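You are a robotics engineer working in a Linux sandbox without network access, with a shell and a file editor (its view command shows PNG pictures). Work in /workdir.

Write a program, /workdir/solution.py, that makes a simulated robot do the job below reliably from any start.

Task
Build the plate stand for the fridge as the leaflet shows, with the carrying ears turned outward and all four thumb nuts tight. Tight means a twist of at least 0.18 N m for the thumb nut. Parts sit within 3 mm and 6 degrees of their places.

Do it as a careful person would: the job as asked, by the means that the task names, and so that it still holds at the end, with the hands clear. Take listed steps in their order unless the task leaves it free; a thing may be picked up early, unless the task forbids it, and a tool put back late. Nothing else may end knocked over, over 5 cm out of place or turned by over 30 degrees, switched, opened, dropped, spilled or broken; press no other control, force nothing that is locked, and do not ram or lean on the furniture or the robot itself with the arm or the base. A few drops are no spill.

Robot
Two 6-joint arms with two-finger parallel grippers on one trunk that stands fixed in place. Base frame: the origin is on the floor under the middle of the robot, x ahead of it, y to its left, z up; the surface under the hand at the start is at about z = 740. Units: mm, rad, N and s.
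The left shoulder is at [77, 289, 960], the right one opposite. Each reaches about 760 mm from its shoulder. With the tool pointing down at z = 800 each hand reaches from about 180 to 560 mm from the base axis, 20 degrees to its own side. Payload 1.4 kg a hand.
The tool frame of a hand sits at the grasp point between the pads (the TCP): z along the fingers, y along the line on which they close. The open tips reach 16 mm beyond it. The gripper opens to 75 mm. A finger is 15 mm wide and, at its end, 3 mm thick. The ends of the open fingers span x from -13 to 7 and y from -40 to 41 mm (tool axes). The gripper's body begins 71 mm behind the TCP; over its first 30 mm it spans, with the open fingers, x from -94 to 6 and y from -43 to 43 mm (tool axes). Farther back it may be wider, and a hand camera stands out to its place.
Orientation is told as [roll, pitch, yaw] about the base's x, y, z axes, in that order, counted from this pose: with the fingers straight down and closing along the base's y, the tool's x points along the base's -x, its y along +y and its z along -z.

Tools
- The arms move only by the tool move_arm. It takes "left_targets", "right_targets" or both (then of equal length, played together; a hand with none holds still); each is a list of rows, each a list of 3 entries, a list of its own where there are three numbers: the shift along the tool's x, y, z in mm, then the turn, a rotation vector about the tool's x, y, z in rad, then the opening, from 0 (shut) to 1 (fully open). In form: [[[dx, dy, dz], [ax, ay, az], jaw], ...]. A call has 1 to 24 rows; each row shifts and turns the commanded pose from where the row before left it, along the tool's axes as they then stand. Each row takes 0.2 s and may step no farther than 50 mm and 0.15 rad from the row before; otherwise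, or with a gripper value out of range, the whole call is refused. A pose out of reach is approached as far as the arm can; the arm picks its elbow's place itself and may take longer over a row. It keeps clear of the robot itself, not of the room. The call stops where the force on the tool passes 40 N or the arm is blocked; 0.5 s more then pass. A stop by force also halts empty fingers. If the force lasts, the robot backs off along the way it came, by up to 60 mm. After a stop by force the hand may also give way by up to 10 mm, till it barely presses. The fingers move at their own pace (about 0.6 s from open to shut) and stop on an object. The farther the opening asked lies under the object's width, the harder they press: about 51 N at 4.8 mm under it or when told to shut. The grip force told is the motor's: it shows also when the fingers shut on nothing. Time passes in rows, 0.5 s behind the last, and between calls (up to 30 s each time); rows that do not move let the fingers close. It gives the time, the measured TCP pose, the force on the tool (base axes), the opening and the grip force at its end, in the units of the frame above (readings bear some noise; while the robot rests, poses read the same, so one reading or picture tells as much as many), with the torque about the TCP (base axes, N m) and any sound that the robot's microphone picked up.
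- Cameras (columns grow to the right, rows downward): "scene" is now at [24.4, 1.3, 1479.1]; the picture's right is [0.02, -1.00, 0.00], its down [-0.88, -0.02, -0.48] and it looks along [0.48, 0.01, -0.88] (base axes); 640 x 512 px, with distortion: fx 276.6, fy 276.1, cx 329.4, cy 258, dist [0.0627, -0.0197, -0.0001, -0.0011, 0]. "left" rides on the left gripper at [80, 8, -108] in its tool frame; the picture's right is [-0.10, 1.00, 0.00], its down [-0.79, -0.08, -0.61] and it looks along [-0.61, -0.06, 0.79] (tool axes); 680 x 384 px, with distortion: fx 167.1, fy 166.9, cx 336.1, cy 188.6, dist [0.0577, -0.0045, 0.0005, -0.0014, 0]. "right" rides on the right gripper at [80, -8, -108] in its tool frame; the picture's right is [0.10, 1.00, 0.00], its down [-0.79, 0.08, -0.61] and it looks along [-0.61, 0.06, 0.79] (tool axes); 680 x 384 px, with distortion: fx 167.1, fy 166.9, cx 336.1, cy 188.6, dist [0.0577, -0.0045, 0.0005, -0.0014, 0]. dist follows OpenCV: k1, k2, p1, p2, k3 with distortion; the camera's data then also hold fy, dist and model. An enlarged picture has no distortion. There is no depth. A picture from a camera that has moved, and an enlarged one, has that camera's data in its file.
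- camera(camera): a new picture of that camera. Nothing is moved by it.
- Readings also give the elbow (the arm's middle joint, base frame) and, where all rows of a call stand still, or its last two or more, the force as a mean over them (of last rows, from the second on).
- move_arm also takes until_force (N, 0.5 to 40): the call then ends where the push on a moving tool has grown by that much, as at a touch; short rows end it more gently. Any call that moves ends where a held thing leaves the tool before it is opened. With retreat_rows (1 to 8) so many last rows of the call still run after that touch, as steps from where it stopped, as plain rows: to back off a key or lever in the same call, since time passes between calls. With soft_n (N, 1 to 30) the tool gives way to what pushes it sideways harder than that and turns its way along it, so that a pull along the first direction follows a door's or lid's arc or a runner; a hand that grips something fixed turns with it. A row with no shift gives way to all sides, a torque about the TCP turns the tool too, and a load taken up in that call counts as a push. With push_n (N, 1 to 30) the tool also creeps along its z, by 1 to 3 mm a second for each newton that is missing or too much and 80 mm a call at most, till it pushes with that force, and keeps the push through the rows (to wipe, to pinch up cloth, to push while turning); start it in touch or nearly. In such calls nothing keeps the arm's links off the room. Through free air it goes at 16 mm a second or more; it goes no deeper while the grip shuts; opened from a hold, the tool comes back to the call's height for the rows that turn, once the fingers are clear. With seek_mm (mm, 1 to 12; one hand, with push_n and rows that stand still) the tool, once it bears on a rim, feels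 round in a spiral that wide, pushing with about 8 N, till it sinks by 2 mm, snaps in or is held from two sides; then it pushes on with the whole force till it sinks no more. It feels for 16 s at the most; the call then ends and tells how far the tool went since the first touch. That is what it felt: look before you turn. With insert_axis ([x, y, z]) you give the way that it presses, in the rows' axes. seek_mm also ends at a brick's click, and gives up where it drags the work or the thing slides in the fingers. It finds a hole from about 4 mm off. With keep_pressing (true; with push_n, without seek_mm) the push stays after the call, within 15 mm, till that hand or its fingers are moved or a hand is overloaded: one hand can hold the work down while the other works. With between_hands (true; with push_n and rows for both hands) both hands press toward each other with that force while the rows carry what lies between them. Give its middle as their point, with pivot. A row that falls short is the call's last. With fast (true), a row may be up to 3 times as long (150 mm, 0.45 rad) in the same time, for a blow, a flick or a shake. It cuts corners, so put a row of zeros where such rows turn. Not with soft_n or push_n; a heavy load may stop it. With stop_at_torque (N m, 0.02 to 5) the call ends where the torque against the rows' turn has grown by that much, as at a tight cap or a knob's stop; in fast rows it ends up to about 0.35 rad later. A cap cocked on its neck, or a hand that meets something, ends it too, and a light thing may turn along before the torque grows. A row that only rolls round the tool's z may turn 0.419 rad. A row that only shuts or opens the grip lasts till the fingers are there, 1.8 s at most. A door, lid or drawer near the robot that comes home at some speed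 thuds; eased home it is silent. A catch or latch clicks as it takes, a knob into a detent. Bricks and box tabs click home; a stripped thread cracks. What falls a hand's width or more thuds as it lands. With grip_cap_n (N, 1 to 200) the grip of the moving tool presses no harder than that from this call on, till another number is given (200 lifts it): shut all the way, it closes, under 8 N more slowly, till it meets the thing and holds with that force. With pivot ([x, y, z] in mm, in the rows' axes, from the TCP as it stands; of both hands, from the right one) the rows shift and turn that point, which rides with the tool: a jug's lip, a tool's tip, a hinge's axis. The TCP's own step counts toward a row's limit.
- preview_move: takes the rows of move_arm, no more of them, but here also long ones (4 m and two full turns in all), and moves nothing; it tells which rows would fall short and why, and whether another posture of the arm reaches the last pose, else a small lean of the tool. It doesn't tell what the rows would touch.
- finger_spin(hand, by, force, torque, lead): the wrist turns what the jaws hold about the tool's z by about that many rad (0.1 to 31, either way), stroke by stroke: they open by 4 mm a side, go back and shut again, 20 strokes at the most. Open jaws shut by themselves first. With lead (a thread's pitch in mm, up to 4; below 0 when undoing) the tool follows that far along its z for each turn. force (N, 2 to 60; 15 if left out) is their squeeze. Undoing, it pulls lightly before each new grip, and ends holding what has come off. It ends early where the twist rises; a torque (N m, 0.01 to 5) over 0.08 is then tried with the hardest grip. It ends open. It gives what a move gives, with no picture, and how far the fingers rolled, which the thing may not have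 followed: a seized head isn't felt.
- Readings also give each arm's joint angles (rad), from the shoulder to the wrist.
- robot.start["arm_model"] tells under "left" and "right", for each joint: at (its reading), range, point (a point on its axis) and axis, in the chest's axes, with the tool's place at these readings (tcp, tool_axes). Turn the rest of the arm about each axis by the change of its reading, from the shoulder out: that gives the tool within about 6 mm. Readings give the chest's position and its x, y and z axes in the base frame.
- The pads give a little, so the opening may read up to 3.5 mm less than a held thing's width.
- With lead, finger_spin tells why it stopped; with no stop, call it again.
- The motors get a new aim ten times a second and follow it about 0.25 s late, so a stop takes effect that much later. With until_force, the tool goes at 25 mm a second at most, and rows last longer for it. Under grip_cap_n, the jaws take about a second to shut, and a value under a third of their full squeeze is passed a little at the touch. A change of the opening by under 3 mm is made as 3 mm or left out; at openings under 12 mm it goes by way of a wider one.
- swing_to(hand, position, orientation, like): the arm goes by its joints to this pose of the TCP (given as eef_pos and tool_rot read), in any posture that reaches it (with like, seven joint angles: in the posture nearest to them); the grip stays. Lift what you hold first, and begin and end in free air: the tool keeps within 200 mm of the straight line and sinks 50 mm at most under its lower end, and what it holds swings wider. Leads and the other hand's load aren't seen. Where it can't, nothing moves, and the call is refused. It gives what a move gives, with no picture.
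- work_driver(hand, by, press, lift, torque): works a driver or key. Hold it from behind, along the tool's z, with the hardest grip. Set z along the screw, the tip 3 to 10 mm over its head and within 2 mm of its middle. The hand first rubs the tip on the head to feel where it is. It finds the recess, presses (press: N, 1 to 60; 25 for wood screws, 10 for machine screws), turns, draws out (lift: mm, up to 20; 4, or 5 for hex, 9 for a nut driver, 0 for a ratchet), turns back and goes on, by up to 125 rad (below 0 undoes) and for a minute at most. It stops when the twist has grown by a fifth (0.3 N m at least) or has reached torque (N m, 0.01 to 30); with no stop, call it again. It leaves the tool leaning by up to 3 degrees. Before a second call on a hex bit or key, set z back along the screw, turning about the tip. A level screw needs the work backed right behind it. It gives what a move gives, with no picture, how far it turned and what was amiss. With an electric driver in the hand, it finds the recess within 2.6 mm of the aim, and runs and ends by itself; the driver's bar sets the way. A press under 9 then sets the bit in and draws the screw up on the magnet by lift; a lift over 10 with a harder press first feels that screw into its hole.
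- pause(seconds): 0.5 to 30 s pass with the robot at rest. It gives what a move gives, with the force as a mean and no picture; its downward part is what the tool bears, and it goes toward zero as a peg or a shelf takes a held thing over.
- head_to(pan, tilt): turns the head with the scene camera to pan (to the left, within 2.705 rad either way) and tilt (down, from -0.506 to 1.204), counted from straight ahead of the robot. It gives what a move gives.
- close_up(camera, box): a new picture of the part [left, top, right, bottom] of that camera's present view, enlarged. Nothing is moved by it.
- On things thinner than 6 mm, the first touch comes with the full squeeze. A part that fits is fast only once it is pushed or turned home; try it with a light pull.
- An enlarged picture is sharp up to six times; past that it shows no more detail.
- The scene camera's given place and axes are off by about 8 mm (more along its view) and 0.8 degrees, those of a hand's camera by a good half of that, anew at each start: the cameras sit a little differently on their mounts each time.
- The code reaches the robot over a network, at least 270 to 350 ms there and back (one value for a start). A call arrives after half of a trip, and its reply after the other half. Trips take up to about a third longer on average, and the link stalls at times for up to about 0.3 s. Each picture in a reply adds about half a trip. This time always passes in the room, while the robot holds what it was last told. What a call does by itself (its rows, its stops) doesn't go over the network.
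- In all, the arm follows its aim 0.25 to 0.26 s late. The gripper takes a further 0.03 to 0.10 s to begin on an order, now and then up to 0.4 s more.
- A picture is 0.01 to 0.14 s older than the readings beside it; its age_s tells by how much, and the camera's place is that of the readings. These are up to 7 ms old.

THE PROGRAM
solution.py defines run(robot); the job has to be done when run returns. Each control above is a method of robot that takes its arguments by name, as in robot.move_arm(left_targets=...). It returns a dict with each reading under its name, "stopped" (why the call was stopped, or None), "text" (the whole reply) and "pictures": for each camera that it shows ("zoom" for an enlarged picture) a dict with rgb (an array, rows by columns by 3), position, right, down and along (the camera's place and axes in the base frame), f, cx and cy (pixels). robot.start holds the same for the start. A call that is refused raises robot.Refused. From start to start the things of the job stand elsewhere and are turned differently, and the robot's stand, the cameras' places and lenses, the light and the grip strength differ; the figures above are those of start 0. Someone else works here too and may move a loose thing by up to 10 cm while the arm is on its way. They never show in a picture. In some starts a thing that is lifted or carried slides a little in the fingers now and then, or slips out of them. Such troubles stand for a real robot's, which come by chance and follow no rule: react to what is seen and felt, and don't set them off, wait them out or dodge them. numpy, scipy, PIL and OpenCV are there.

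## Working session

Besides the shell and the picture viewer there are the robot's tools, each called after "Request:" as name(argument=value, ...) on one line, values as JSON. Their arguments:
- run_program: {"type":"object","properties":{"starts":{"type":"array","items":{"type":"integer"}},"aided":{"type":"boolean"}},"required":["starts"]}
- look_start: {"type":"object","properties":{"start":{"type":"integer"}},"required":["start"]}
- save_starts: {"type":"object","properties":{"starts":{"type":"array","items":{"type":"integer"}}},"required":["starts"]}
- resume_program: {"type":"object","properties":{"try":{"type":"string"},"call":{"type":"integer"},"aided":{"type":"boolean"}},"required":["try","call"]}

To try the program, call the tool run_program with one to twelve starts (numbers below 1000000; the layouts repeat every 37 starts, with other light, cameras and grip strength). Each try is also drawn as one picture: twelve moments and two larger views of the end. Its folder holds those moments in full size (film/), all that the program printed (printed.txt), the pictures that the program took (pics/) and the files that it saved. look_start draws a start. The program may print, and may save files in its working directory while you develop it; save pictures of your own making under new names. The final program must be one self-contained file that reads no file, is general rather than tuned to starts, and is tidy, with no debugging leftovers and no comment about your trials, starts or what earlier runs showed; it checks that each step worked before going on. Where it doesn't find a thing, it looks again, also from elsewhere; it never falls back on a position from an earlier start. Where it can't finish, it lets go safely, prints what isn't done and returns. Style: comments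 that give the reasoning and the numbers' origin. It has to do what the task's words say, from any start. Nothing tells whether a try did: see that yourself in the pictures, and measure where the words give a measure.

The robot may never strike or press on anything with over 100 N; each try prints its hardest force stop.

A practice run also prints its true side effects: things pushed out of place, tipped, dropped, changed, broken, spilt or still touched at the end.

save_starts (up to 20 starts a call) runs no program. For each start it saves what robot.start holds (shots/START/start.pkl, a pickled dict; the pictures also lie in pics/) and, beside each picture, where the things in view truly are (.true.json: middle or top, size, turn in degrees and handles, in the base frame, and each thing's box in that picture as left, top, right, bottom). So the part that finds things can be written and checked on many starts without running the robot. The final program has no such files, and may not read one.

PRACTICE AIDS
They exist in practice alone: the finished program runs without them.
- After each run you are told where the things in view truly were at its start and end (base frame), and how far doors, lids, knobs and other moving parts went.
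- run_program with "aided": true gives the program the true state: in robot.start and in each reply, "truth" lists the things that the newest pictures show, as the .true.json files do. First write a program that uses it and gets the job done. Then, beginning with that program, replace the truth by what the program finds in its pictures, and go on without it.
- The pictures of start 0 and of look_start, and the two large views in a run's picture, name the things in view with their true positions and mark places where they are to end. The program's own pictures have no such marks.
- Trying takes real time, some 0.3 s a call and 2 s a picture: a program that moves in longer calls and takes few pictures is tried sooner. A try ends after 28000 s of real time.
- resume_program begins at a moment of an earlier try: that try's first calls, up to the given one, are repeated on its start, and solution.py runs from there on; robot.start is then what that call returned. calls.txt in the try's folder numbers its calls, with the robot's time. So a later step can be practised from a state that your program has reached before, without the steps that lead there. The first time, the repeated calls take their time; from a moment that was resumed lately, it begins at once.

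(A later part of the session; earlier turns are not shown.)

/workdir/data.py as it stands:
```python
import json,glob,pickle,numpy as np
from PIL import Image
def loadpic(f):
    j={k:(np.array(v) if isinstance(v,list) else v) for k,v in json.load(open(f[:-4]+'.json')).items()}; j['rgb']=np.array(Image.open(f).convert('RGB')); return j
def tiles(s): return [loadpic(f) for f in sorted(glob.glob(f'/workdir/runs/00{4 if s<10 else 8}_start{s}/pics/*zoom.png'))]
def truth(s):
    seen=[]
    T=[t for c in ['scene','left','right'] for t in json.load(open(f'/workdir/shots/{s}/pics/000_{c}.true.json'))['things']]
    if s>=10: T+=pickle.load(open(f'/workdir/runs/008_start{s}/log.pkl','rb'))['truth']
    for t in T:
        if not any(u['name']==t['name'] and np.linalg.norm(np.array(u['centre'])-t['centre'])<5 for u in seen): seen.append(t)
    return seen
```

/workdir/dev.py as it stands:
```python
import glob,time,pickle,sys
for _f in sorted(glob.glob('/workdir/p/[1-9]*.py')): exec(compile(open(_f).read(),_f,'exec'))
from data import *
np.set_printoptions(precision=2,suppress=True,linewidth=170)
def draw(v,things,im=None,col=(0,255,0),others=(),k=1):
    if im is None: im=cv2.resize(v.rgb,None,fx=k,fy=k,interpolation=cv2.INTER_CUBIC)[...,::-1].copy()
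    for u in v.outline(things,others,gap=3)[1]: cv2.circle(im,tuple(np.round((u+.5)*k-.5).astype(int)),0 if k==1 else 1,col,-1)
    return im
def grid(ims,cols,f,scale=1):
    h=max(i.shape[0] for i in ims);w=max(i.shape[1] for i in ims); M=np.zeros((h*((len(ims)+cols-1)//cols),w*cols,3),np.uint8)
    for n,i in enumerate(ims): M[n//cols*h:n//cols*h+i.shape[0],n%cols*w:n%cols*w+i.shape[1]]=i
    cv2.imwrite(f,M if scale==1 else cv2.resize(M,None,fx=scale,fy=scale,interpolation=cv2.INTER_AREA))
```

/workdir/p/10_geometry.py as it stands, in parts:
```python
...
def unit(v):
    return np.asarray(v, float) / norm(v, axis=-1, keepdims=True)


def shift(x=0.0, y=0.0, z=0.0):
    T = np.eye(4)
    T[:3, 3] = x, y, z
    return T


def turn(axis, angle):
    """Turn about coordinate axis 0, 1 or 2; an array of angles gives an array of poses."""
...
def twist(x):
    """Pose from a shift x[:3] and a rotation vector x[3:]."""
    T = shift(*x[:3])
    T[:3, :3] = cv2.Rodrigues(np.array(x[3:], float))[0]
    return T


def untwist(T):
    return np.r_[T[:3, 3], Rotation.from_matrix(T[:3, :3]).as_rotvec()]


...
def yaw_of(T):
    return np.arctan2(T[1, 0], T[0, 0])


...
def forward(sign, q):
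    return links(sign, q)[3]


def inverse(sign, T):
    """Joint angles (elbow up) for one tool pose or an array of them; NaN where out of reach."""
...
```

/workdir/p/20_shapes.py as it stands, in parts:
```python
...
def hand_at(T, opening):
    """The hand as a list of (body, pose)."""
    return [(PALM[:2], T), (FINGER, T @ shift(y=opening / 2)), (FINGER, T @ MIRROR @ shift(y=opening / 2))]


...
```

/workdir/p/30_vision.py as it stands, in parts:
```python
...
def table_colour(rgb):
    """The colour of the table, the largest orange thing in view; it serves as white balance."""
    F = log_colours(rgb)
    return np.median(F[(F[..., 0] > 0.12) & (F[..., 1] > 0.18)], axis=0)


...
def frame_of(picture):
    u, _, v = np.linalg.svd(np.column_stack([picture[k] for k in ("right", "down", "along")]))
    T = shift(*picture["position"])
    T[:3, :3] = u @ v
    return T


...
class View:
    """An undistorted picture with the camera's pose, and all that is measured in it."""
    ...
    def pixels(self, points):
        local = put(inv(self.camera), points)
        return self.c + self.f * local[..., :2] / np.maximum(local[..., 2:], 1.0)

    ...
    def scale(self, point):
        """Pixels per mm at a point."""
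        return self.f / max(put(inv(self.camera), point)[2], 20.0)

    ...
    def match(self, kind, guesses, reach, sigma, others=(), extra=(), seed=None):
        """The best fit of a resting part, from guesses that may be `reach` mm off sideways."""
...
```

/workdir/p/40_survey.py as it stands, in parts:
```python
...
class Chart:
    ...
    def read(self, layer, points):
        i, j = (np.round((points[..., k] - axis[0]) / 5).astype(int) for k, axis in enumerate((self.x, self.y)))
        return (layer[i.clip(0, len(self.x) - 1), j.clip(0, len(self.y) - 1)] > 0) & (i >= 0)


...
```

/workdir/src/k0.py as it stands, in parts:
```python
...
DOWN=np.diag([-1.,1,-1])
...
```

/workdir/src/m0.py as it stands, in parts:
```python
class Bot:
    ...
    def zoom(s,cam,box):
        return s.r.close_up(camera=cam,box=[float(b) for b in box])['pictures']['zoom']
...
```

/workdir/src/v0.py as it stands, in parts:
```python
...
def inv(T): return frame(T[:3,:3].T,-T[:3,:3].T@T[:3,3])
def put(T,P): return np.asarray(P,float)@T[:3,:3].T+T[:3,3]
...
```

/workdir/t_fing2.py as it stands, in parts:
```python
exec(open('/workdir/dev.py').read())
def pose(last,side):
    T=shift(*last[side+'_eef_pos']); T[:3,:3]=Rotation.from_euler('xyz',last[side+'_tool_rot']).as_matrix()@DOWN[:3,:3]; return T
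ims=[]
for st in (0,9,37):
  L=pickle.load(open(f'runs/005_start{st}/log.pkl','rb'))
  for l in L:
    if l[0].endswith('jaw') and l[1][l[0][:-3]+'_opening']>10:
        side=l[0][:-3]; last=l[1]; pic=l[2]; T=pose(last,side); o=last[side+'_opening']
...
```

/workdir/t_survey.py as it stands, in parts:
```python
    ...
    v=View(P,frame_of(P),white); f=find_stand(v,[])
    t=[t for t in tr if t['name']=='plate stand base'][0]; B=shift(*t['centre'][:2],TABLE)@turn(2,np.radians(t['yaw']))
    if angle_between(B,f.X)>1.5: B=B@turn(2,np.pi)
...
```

View /workdir/tmp/m.png

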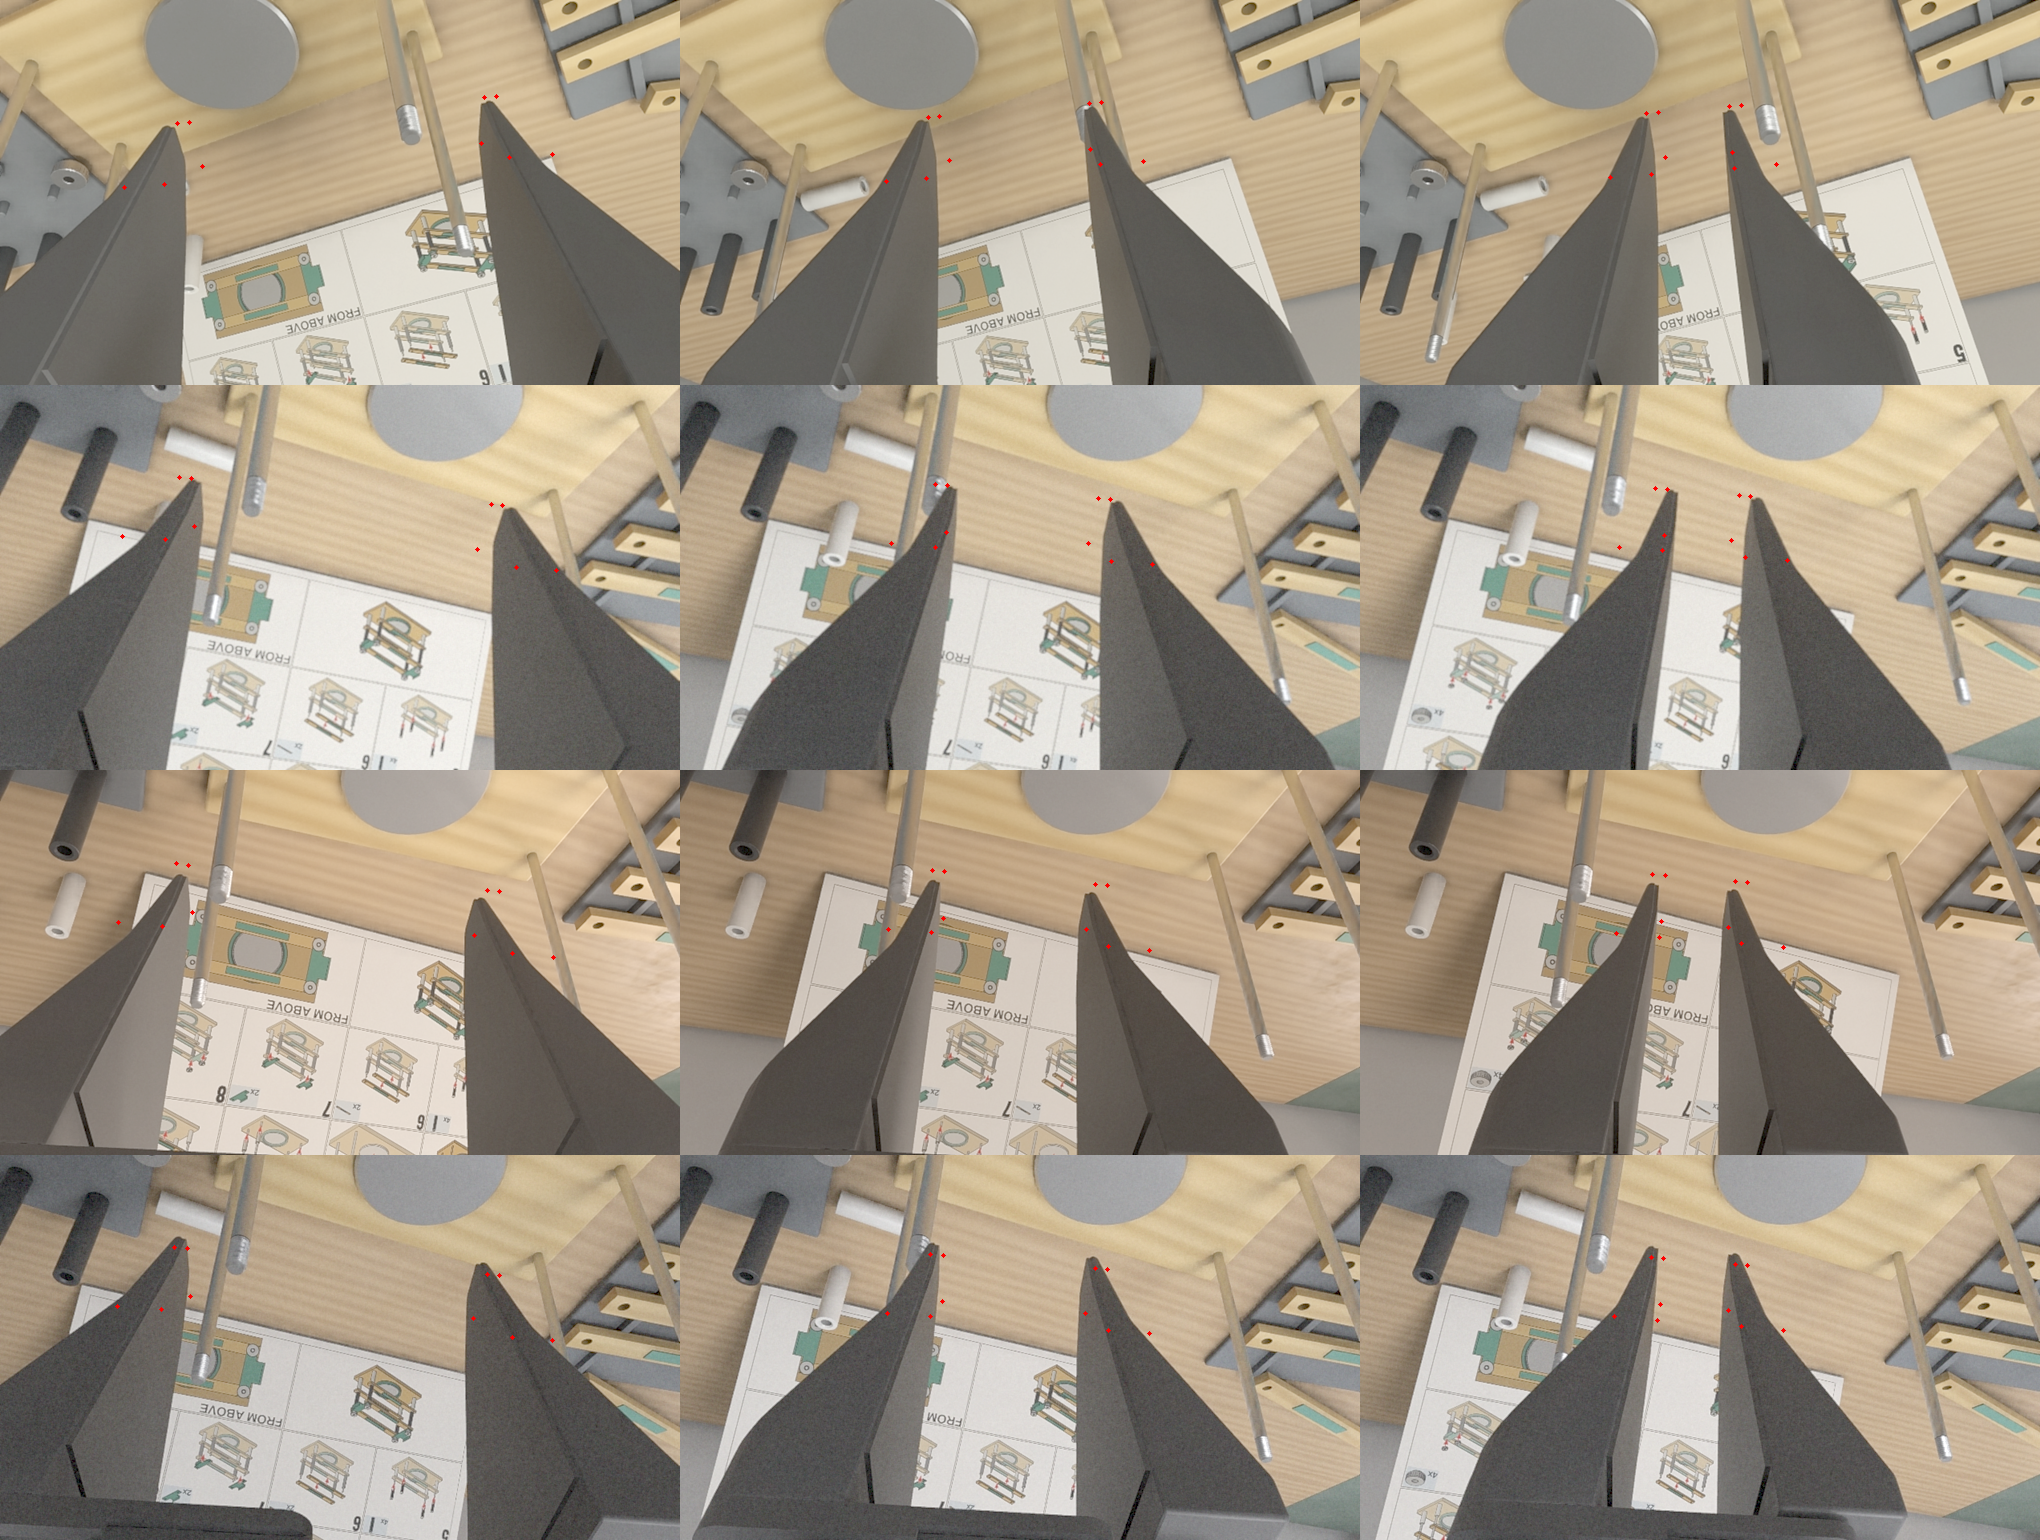

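```bash
cd /workdir; cat > p/50_calibration.py <<'EOF'
# ------------------------------------------------------------------------------- calibration

class Calibration:
    """A Kalman filter for what the readings get wrong, and for where the stand is.

    The world is the frame in which the table is level at TABLE. Each picture of the stand ties
    one camera to it; the fingertips tie a hand's camera to its tool.
    """

    ARM = {"left": 0, "right": 18}  # each has 6 numbers for its foot, its joints and its camera's mount
    SCENE, STAND = slice(36, 42), slice(42, 45)
    # Spreads: as given for the cameras; the wrist's last joints are off by the most, 2 to 6 degrees.
    SPREAD = 2 * ([4] * 3 + [0.003] * 3 + [0.012, 0.012, 0.012, 0.03, 0.05, 0.05] + [4] * 3 + [0.008] * 3) \
        + [8] * 3 + [0.014] * 3 + [0] * 3
    PLAY = 0.002  # of a joint, unseen by its motor (rad)

    def __init__(self, mounts, head):
        self.mounts, self.head = mounts, head
        self.x, self.P = np.zeros(45), np.diag(np.square(self.SPREAD))

    def part(self, side, k, x=None):
        start = self.ARM[side] + 6 * k
        return (self.x if x is None else x)[start:start + 6]

    def foot(self, side, x=None):
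        shoulder = shift(60, 300 * SIDES[side], 960)
        return shoulder @ twist(self.part(side, 0, x)) @ inv(shoulder)

    def tool(self, side, q, x=None):
        return self.foot(side, x) @ forward(SIDES[side], q + self.part(side, 1, x))

    def camera(self, name, q=None, x=None):
        if name == "scene":
            return self.head @ twist((self.x if x is None else x)[self.SCENE])
        return self.tool(name, q, x) @ self.mounts[name] @ twist(self.part(name, 2, x))

    def stand(self, x=None):
        x, y, yaw = (self.x if x is None else x)[self.STAND]
        return shift(x, y, TABLE) @ turn(2, yaw)

    def move_stand(self, X, mm=200.0):
        """The stand is now thought to be at X, give or take so many mm."""
        self.x[self.STAND] = X[0, 3], X[1, 3], yaw_of(X)
        self.P[self.STAND, self.STAND] += np.diag(np.square([mm, mm, mm / 130]))

    def update(self, residual, noise, side=None):
        """Moves the estimate so that residual(x) gets small, unless that is unlikely (over 6 sigma)."""
        x = self.x
        for _ in range(2):
            r = residual(x)
            J = np.column_stack([(residual(x + 1e-5 * e) - r) / 1e-5 for e in np.eye(len(x))])
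            joints = self.part(side, 1, J.T).T * self.PLAY if side else np.zeros((len(r), 1))
            S = J @ self.P @ J.T + noise + joints @ joints.T
            gain, miss = self.P @ J.T @ np.linalg.inv(S), r + J @ (self.x - x)
            x = self.x - gain @ miss
        if miss @ np.linalg.solve(S, miss) > 36:
            return False
        self.x, self.P = x, self.P - gain @ S @ gain.T
        return True

    def saw_stand(self, name, q, camera, fit):
        """Takes in a fit of the stand that was made with the camera thought to be at `camera`."""
        def residual(x):
            return untwist(inv(fit.frame) @ camera @ inv(self.camera(name, q, x)) @ self.stand(x) @ inv(fit.X) @ fit.frame)

        # Neighbouring edge points share their errors, so a fit is worth about a fifth of what it claims.
        noise = np.linalg.inv(0.2 * fit.info + np.diag([1e-4] * 3 + [1] * 3)) + np.diag(np.square([0.3] * 3 + [0.001] * 3))
        if name == "scene":
            return self.update(residual, noise)
        start = self.ARM[name] + 6
        self.P[start:start + 6, start:start + 6] += np.eye(6) * 0.0005 ** 2  # the errors drift with the posture
        return self.update(residual, noise, name)

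    def saw_fingertips(self, side, pictures, opening):
        """Finds the two open fingertips in pictures of the same box. They are dark in all of them."""
        view = View(pictures[0], self.mounts[side] @ twist(self.part(side, 2)), np.zeros(3))
        light = cv2.GaussianBlur(np.max([p["rgb"].mean(2) / p["rgb"].mean() for p in pictures], axis=0), (0, 0), 0.7)
        grid = np.dstack(np.meshgrid(*map(np.arange, view.size)))
        for y in (1, -1):
            tip = np.array([7, y * (opening / 2 + 1), TIP])
            apex, root = view.pixels([tip, (-6, y * (opening / 2 + 4), -20)])
            window = norm(grid - apex, axis=2) < 12 * view.scale(tip)
            dark = window & (light < np.mean(np.percentile(light[window], [8, 70])))
            _, labels, stats, _ = cv2.connectedComponentsWithStats(np.uint8(dark))
            finger = grid[labels == 1 + stats[1:, 4].argmax()]
            ahead = finger @ unit(apex - root)
            seen = (finger[ahead > ahead.max() - 1.5].mean(0) + unit(apex - root) - view.c) / view.f

            def residual(x):
                local = put(inv(self.mounts[side] @ twist(self.part(side, 2, x))), tip)
                return local[:2] / local[2] - seen

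            self.update(residual, np.eye(2) * 0.003 ** 2)


def find_stand_again(view, seated, X, others=()):
    """The stand near pose X, or failing that anywhere in a view."""
    group = [(STAND.body, np.eye(4)), *seated]
    fit = view.fit(group, X, (8, 8, 8, 0.03, 0.03, 0.03), others=others, widths=(10, 6, 4, 3, 2, 2))
    if fit.good < SEEN:
        guesses = [X @ turn(2, yaw) for yaw in (0, 0.05, -0.05, 0.1, -0.1)]
        rough = view.match(STAND, guesses, 60, (30, 30, 20, 0.06, 0.06, 0.1), others, seated)
        rough = view.fit(group, rough.X, (30, 30, 20, 0.06, 0.06, 0.1), others=others, widths=(16, 12, 10, 8, 6, 4, 3, 2, 2))
        fit = max(fit, rough, key=lambda f: f.good)
    return fit


EOF
sed -i 's/^SURE, LIKELY = 0.72, 0.5 .*/SURE, SEEN, LIKELY = 0.72, 0.62, 0.5  # shares of an outline that lie on edges/' p/40_survey.py
cat > t_cal.py <<'EOF'
exec(open('/workdir/dev.py').read())
def pose(last,side):
    T=shift(*last[side+'_eef_pos']); T[:3,:3]=Rotation.from_euler('xyz',last[side+'_tool_rot']).as_matrix()@DOWN[:3,:3]; return T
for st in (0,9,37):
    L=pickle.load(open(f'runs/005_start{st}/log.pkl','rb'))
    mounts={s:next(inv(pose(l[1],s))@frame_of(l[2]) for l in L if l[0]==s) for s in SIDES}
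    sc=L[0][2]; cal=Calibration(mounts,frame_of(sc)); v=View(sc,cal.camera('scene'),table_colour(sc['rgb']))
    t=[t for t in truth(st%37) if t['name']=='plate stand base'][0]; B=shift(*t['centre'][:2],TABLE)@turn(2,np.radians(t['yaw']))
    f=find_stand_again(v,[],B); cal.move_stand(f.X); print('start',st,f.good,cal.saw_stand('scene',None,v.camera,f))
    for side in SIDES:
        white=table_colour(loadpic(f'runs/005_start{st}/pics/000_{side}.png')['rgb']); n=0
        for l in L:
            if l[0]==side:
                T=pose(l[1],side); q=inverse(SIDES[side],T); o=l[1][side+'_opening']
                v=View(l[2],cal.camera(side,q),white,hand_at(cal.tool(side,q),o)); t0=time.time()
                f=find_stand_again(v,[],cal.stand()); tcp=cal.tool(side,q)[:3,3]
                D=cal.stand()@inv(f.X); ok=cal.saw_stand(side,q,v.camera,f) if n<4 else None
                if n<12: print(side,n,'%.2f'%f.good,f.count,put(D,tcp)-tcp,np.degrees(untwist(D)[3:]),ok,'%.1f'%(time.time()-t0))
                n+=1
                if n==4:
                    J=[l for l in L if l[0]==side+'jaw']; print('mount',cal.part(side,2))
                    for l in J[:3]: cal.saw_fingertips(side,[l[2]],l[1][side+'_opening']); print('mount',cal.part(side,2))
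    print(cal.x[:36].reshape(6,6)*[1,1,1,57,57,57],cal.stand()[:2,3]-B[:2,3])
EOF
python3 t_cal.py
```

```text
start 0 0.8641928 True
left 0 0.81 481 [12.33  6.56 -8.96] [3.68 1.75 0.59] True 0.7
left 1 0.89 392 [-0.98 -3.63  2.57] [-0.21 -0.07  0.19] True 0.1
left 2 0.76 525 [-0.47 -1.39  1.68] [-0.15 -0.34 -0.16] True 0.1
left 3 0.78 476 [ 0.23  1.22 -1.45] [0.06 0.09 0.22] True 0.1
mount [ 2.75  1.31  2.63 -0.    0.01  0.  ]
mount [ 1.19 -1.88  2.99 -0.    0.01  0.  ]
mount [ 1.47 -1.82  5.59 -0.    0.01  0.  ]
mount [ 1.53 -1.91  6.12 -0.    0.01  0.  ]
left 4 0.84 688 [-0.02 -0.16 -0.6 ] [-0.15 -0.18 -0.11] None 0.0
left 5 0.84 630 [ 0.28  0.71 -1.93] [-0.02  0.17  0.2 ] None 0.1
left 6 0.75 538 [-1.3  -0.22 -2.07] [ 0.28 -0.04  0.15] None 0.0
left 7 0.86 617 [-0.54  0.7  -1.16] [-0.03 -0.13 -0.22] None 0.0
left 8 0.83 449 [-0.47  1.9  -1.22] [-0.03 -0.14  0.06] None 0.0
left 9 0.84 552 [ 0.66  1.07 -1.35] [0.04 0.14 0.12] None 0.0
left 10 0.77 576 [-1.02 -1.09 -2.19] [ 0.48 -0.22  0.22] None 0.0
left 11 0.85 522 [-0.57  1.46 -1.33] [-0.18 -0.17 -0.32] None 0.0
right 0 0.80 558 [-7.1  -2.35 -2.4 ] [-0.32  0.85 -2.41] True 0.6
right 1 0.69 544 [-3.61  7.5   1.22] [ 0.51 -0.16  0.9 ] True 1.3
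right 2 0.75 443 [-0.52  0.45  2.01] [-0.02 -0.17  0.03] True 0.2
right 3 0.77 418 [ 1.43 -0.88  0.88] [ 0.22 -0.33 -0.23] True 0.1
mount [-2.59  1.68  1.19 -0.   -0.01 -0.  ]
mount [-1.46 -0.71  2.7  -0.   -0.01 -0.  ]
mount [-1.57 -0.81  2.82 -0.   -0.01 -0.  ]
mount [-1.53 -0.9   3.06 -0.   -0.01 -0.  ]
right 4 0.82 591 [ 1.32 -1.95 -1.14] [-0.25  0.17 -0.04] None 0.1
right 5 0.81 485 [ 0.99 -1.08  0.37] [0.13 0.11 0.22] None 0.0
right 6 0.83 509 [1.36 0.1  0.6 ] [ 0.15  0.25 -0.21] None 0.0
right 7 0.80 669 [1.93 1.04 0.81] [ 0.   -0.01  0.06] None 0.1
right 8 0.75 541 [1.85 1.11 1.2 ] [ 0.03  0.12 -0.34] None 0.0
right 9 0.75 510 [ 1.41 -0.48  0.77] [-0.43  0.08 -0.15] None 0.0
right 10 0.79 546 [ 1.08 -0.15  0.9 ] [-0.05  0.18  0.11] None 0.0
right 11 0.82 591 [ 0.9  -1.52 -0.76] [-0.03  0.11  0.02] None 0.0
[[ 4.46 -1.14  1.59  0.13 -0.07  0.04]
 [-0.01  0.    0.    3.54  0.76 -0.07]
 [ 1.56 -1.92  6.19 -0.13  0.44 -0.  ]
 [-2.7   0.13  0.61 -0.08 -0.09  0.  ]
 [ 0.    0.   -0.    0.55 -0.89  1.81]
 [-1.53 -0.9   3.06 -0.19 -0.46 -0.21]] [-4.17  5.26]
start 9 0.8529654 True
left 0 0.81 452 [14.62 12.51 -8.77] [ 4.58  1.04 -3.14] True 0.6
left 1 0.67 324 [-3.23 -0.71  2.17] [-0.84  0.02 -0.04] True 0.1
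left 2 0.78 506 [ 1.66 -3.04  6.9 ] [ 0.34  0.64 -0.01] True 0.1
left 3 0.78 466 [-1.4  -0.12  1.62] [ 0.14  0.13 -0.11] True 0.1
mount [ 0.12  0.44  2.4  -0.    0.    0.01]
mount [ 2.03 -2.16  1.47 -0.    0.01  0.01]
mount [ 1.74 -2.15  1.05 -0.    0.01  0.  ]
mount [ 1.63 -2.11  1.27 -0.    0.01  0.  ]
left 4 0.81 687 [ 0.11 -0.84  0.14] [ 0.03 -0.4  -0.21] None 0.0
left 5 0.80 609 [ 0.83  0.23 -1.24] [-0.1  -0.23  0.07] None 0.0
left 6 0.73 535 [-0.85 -0.03 -0.51] [ 0.32 -0.13  0.23] None 0.0
left 7 0.79 610 [-0.08 -0.07 -0.76] [-0.04 -0.34 -0.28] None 0.0
left 8 0.87 460 [ 0.69  1.15 -1.31] [-0.21 -0.6   0.34] None 0.0
left 9 0.82 550 [ 0.63  1.12 -0.71] [-0.04 -0.01  0.14] None 0.0
left 10 0.76 615 [-1.56 -2.12  0.11] [ 1.13 -0.43  0.11] None 0.0
left 11 0.79 522 [-0.01  0.63 -1.9 ] [-0.07 -0.22 -0.11] None 0.0
right 0 0.85 550 [-14.59   4.36   2.88] [ 1.05  0.   -3.97] True 0.8
right 1 0.74 539 [-3.35 -0.84  1.44] [-0.45  0.74  0.17] True 0.1
right 2 0.74 444 [ 0.75 -0.21  2.08] [-0.12  0.02 -0.  ] True 0.1
right 3 0.81 435 [ 1.96 -0.04  2.82] [ 0.02 -0.29 -0.23] True 0.1
mount [ 0.05 -0.06 -6.09 -0.01  0.01  0.01]
mount [ 0.39 -1.42 -5.38 -0.01  0.01  0.01]
mount [ 0.33 -1.48 -5.16 -0.01  0.01  0.01]
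mount [ 0.3  -1.51 -4.98 -0.01  0.01  0.01]
right 4 0.84 588 [ 0.52 -1.78 -1.7 ] [-0.06 -0.03 -0.11] None 0.0
right 5 0.82 469 [ 0.7  -1.07  0.9 ] [ 0.2  -0.04  0.01] None 0.0
right 6 0.86 472 [ 1.19 -0.06  0.77] [ 0.39  0.2  -0.35] None 0.0
right 7 0.83 652 [2.39 1.28 1.43] [ 0.05 -0.15 -0.12] None 0.0
right 8 0.78 543 [1.7  1.65 1.51] [ 0.15  0.2  -0.4 ] None 0.0
right 9 0.75 541 [ 2.35 -1.23  0.34] [-0.37  0.06 -0.45] None 0.0
right 10 0.80 543 [ 1.53 -0.3   1.36] [-0.03  0.24  0.09] None 0.0
right 11 0.82 569 [ 0.26 -0.81 -1.76] [ 0.05  0.03 -0.23] None 0.0
[[ 6.43 -0.49  2.44 -0.01 -0.01  0.06]
 [-0.02  0.01  0.    3.38 -0.15 -4.14]
 [ 1.67 -2.13  1.4  -0.14  0.33  0.24]
 [-4.49 -0.24  2.54 -0.1  -0.04  0.02]
 [ 0.    0.01 -0.   -0.65 -0.    3.58]
 [ 0.3  -1.51 -4.98 -0.35  0.3   0.43]] [-0.29  4.4 ]
start 37 0.85407174 True
left 0 0.83 467 [ 1.92 21.14 -3.83] [3.53 1.81 0.51] True 0.6
left 1 0.89 382 [-0.12 -2.99  3.14] [-0.26 -0.13  0.12] True 0.1
left 2 0.81 518 [-0.61 -0.78  0.31] [-0.17 -0.17 -0.31] True 0.1
left 3 0.78 472 [ 0.68 -0.26 -0.19] [ 0.1  -0.06  0.11] True 0.1
mount [ 2.2   1.09 -1.86 -0.    0.    0.  ]
mount [-0.7  -0.33 -3.83 -0.    0.   -0.  ]
mount [-0.18  0.23 -3.71 -0.    0.    0.01]
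mount [-0.28  0.04 -3.48 -0.    0.    0.  ]
left 4 0.84 682 [ 0.32 -0.03 -1.24] [-0.2  -0.28 -0.02] None 0.1
left 5 0.85 624 [ 0.29  0.31 -2.4 ] [-0.09  0.04  0.27] None 0.1
left 6 0.79 514 [-1.27 -0.23 -2.06] [0.39 0.15 0.24] None 0.0
left 7 0.84 609 [-0.61  0.23 -1.17] [-0.17 -0.26 -0.2 ] None 0.0
left 8 0.85 454 [ 0.3   1.48 -1.91] [-0.04 -0.47  0.18] None 0.0
left 9 0.82 561 [ 0.38  1.06 -2.05] [0.09 0.08 0.02] None 0.0
left 10 0.77 558 [-0.93 -0.47 -2.38] [ 0.73 -0.32  0.24] None 0.0
left 11 0.84 506 [-0.47  0.97 -1.94] [-0.2  -0.32 -0.19] None 0.0
right 0 0.80 565 [-10.55   2.42   6.37] [ 0.14  0.66 -2.22] True 0.8
right 1 0.72 540 [-6.67  2.75 -1.2 ] [0.23 0.31 0.87] True 0.7
right 2 0.79 435 [ 0.35 -1.18  0.6 ] [ 0.03  0.14 -0.3 ] True 0.1
right 3 0.83 417 [1.6  0.65 1.79] [ 0.01 -0.22  0.09] True 0.1
mount [ 1.34  3.99 -3.51 -0.01 -0.   -0.  ]
mount [ 2.35  2.6  -2.54 -0.01 -0.   -0.  ]
mount [ 2.08  2.55 -2.9  -0.01 -0.   -0.  ]
mount [ 1.96  2.52 -2.79 -0.01 -0.   -0.  ]
right 4 0.83 577 [ 0.63 -1.88 -1.52] [-0.27 -0.04  0.02] None 0.1
right 5 0.81 467 [ 0.05 -0.34  0.1 ] [ 0.14 -0.04  0.12] None 0.0
right 6 0.84 478 [0.79 0.2  0.57] [ 0.02  0.27 -0.26] None 0.0
right 7 0.81 662 [1.38 1.4  1.27] [-0.08 -0.15 -0.02] None 0.0
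right 8 0.77 526 [0.86 1.73 1.25] [ 0.01  0.11 -0.33] None 0.0
right 9 0.72 525 [ 1.33 -1.1   0.69] [-0.25  0.05 -0.4 ] None 0.0
right 10 0.80 544 [ 0.44 -0.09  0.75] [-0.1   0.06  0.06] None 0.0
right 11 0.82 583 [-0.03 -0.81 -1.44] [-0.29 -0.   -0.  ] None 0.0
[[ 4.24  0.7   0.78  0.07 -0.06  0.04]
 [-0.01  0.    0.01  3.55  0.65 -0.08]
 [-0.26  0.03 -3.41 -0.26  0.11  0.27]
 [-2.93  0.43  1.44 -0.04 -0.05  0.01]
 [ 0.    0.   -0.    0.53 -0.86  2.  ]
 [ 1.96  2.52 -2.79 -0.5  -0.17 -0.12]] [-4.66  7.26]
```

```bash
cd /workdir; sed -e 's/if n<4 else None/if 1 else None/; s/if n<12: print/if 0: print/; s/if n==4:/if n==18:/' t_cal.py > t_cal2.py; sed -i 's/for l in J\[:3\]: cal.saw_fingertips(side,\[l\[2\]\],l\[1\]\[side+._opening.\]); print(.mount.,cal.part(side,2))/for l in J[:3]: c2=__import__("copy").deepcopy(cal); c2.P=np.diag(np.square(c2.SPREAD))*1e-6; k=c2.ARM[side]+12; c2.P[k:k+3,k:k+3]=np.eye(3)*100; c2.saw_fingertips(side,[l[2]],l[1][side+"_opening"]); print("  d",c2.part(side,2)[:3]-cal.part(side,2)[:3])/' t_cal2.py; python3 t_cal2.py | grep -E "mount|  d"
```

```text
mount [3.   0.52 4.54 0.   0.   0.  ]
  d [-0.77 -2.    0.71]
  d [-0.98 -1.82  3.34]
  d [-0.96 -2.41  5.22]
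mount [-1.92  2.65  0.4  -0.   -0.01 -0.  ]
  d [-0.21 -2.96 -0.25]
  d [-0.32 -2.93 -0.29]
  d [ 0.42 -3.7   7.24]
mount [ 2.84 -0.21  0.29  0.   -0.   -0.  ]
  d [-0.05 -1.3  -0.17]
  d [-0.17 -1.69  1.61]
  d [-0.33 -1.92  5.12]
mount [-0.38  2.   -8.69 -0.    0.01  0.01]
  d [-0.48 -2.9  -0.14]
  d [ 0.16 -3.34  4.14]
  d [ 0.09 -3.73  7.74]
mount [ 0.47  1.68 -3.89 -0.   -0.   -0.  ]
  d [-0.32 -1.58 -0.17]
  d [ 0.13 -0.31  0.29]
  d [-0.38 -1.98  4.12]
mount [ 1.81  5.51 -6.19 -0.01 -0.   -0.  ]
  d [-0.28 -2.53 -0.24]
  d [-0.44 -2.34 -0.26]
  d [-0.13 -3.33  6.56]
```

```bash
cd /workdir; python3 - <<'EOF'
from data import *
for f in sorted(glob.glob('runs/005_start0/pics/*zoom.png'))[:6]:
    p=loadpic(f); print(f,p['rgb'].shape,{k:v for k,v in p.items() if k not in('rgb',)})
EOF
grep -n close_up runs/005_start0/calls.txt | head -6; cat src/e_survey.py; sed -n 1,14p runs/005_start0/calls.txt | cut -c1-250
```

```text
runs/005_start0/pics/008_zoom.png (512, 640, 3) {'position': array([  27.1,    0. , 1481.7]), 'right': array([ 5.e-04, -1.e+00,  0.e+00]), 'down': array([-8.573e-01, -4.000e-04, -5.148e-01]), 'along': array([ 5.148e-01,  2.000e-04, -8.573e-01]), 'f': 1500.2, 'cx': 228.3, 'cy': 232.5, 'age_s': 0.108}
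runs/005_start0/pics/010_zoom.png (385, 680, 3) {'position': array([ 160.1,  199.3, 1070.2]), 'right': array([0.7098, 0.6824, 0.1744]), 'down': array([ 0.1445, -0.3835,  0.9122]), 'along': array([ 0.6893, -0.6223, -0.3709]), 'f': 342.6, 'cx': 353.9, 'cy': 302.2, 'age_s': 0.102}
runs/005_start0/pics/013_zoom.png (385, 680, 3) {'position': array([ 317.1,  292.8, 1115.1]), 'right': array([0.7973, 0.5706, 0.1966]), 'down': array([ 0.2135, -0.5714,  0.7924]), 'along': array([ 0.5645, -0.5898, -0.5775]), 'f': 349.5, 'cx': 475.8, 'cy': 230.0, 'age_s': 0.124}
runs/005_start0/pics/015_zoom.png (385, 680, 3) {'position': array([ 181.9,  354.5, 1109.3]), 'right': array([0.6444, 0.7258, 0.2406]), 'down': array([ 0.2092, -0.47  ,  0.8574]), 'along': array([ 0.7355, -0.5022, -0.4548]), 'f': 416.6, 'cx': 513.7, 'cy': 216.3, 'age_s': 0.112}
runs/005_start0/pics/018_zoom.png (385, 680, 3) {'position': array([ 213. ,  144.4, 1100.1]), 'right': array([ 0.5487,  0.833 , -0.0708]), 'down': array([ 0.4753, -0.2412,  0.8461]), 'along': array([ 0.6877, -0.498 , -0.5283]), 'f': 336.1, 'cx': 362.4, 'cy': 304.2, 'age_s': 0.135}
runs/005_start0/pics/020_zoom.png (385, 680, 3) {'position': array([ 207.6,  100.4, 1141.6]), 'right': array([-0.0519,  0.9807, -0.1888]), 'down': array([0.6969, 0.171 , 0.6965]), 'along': array([ 0.7154, -0.0954, -0.6922]), 'f': 418.4, 'cx': 470.0, 'cy': 303.6, 'age_s': 0.113}
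7:7 11.2 s close_up
9:9 14.8 s close_up
11:11 17.4 s close_up
13:13 19.6 s close_up
15:15 22.5 s close_up
17:17 25.1 s close_up
def run(robot):
    t0=time.time(); b=Bot(robot)
    print(os.getcwd(), os.path.exists('/workdir/kin.py'))
    park(b); print(b.last['text'],time.time()-t0)
    r=b.take(robot.head_to(pan=0.0,tilt=1.03)); print(r['text'],list(r['pictures']),time.time()-t0)
    c=b.pic('scene'); print(time.time()-t0)
    for y in (350,30,-330):
        u=proj(c,np.array([[460,y,760.]]))[0]; w=c['f']*0.42
        z=b.zoom('scene',[u[0]-w,u[1]-w*.8,u[0]+w,u[1]+w*.8]); print(z['f'],time.time()-t0)
    if 'truth' in b.last: print(b.last['truth'])
1 1.6 s move_arm
2 4.5 s move_arm
3 6.2 s move_arm
4 8.8 s move_arm
5 10.2 s head_to
6 10.6 s camera
7 11.2 s close_up
8 14.4 s move_arm
9 14.8 s close_up
10 17.0 s move_arm
11 17.4 s close_up
12 19.2 s move_arm
13 19.6 s close_up
14 22.1 s move_arm
```

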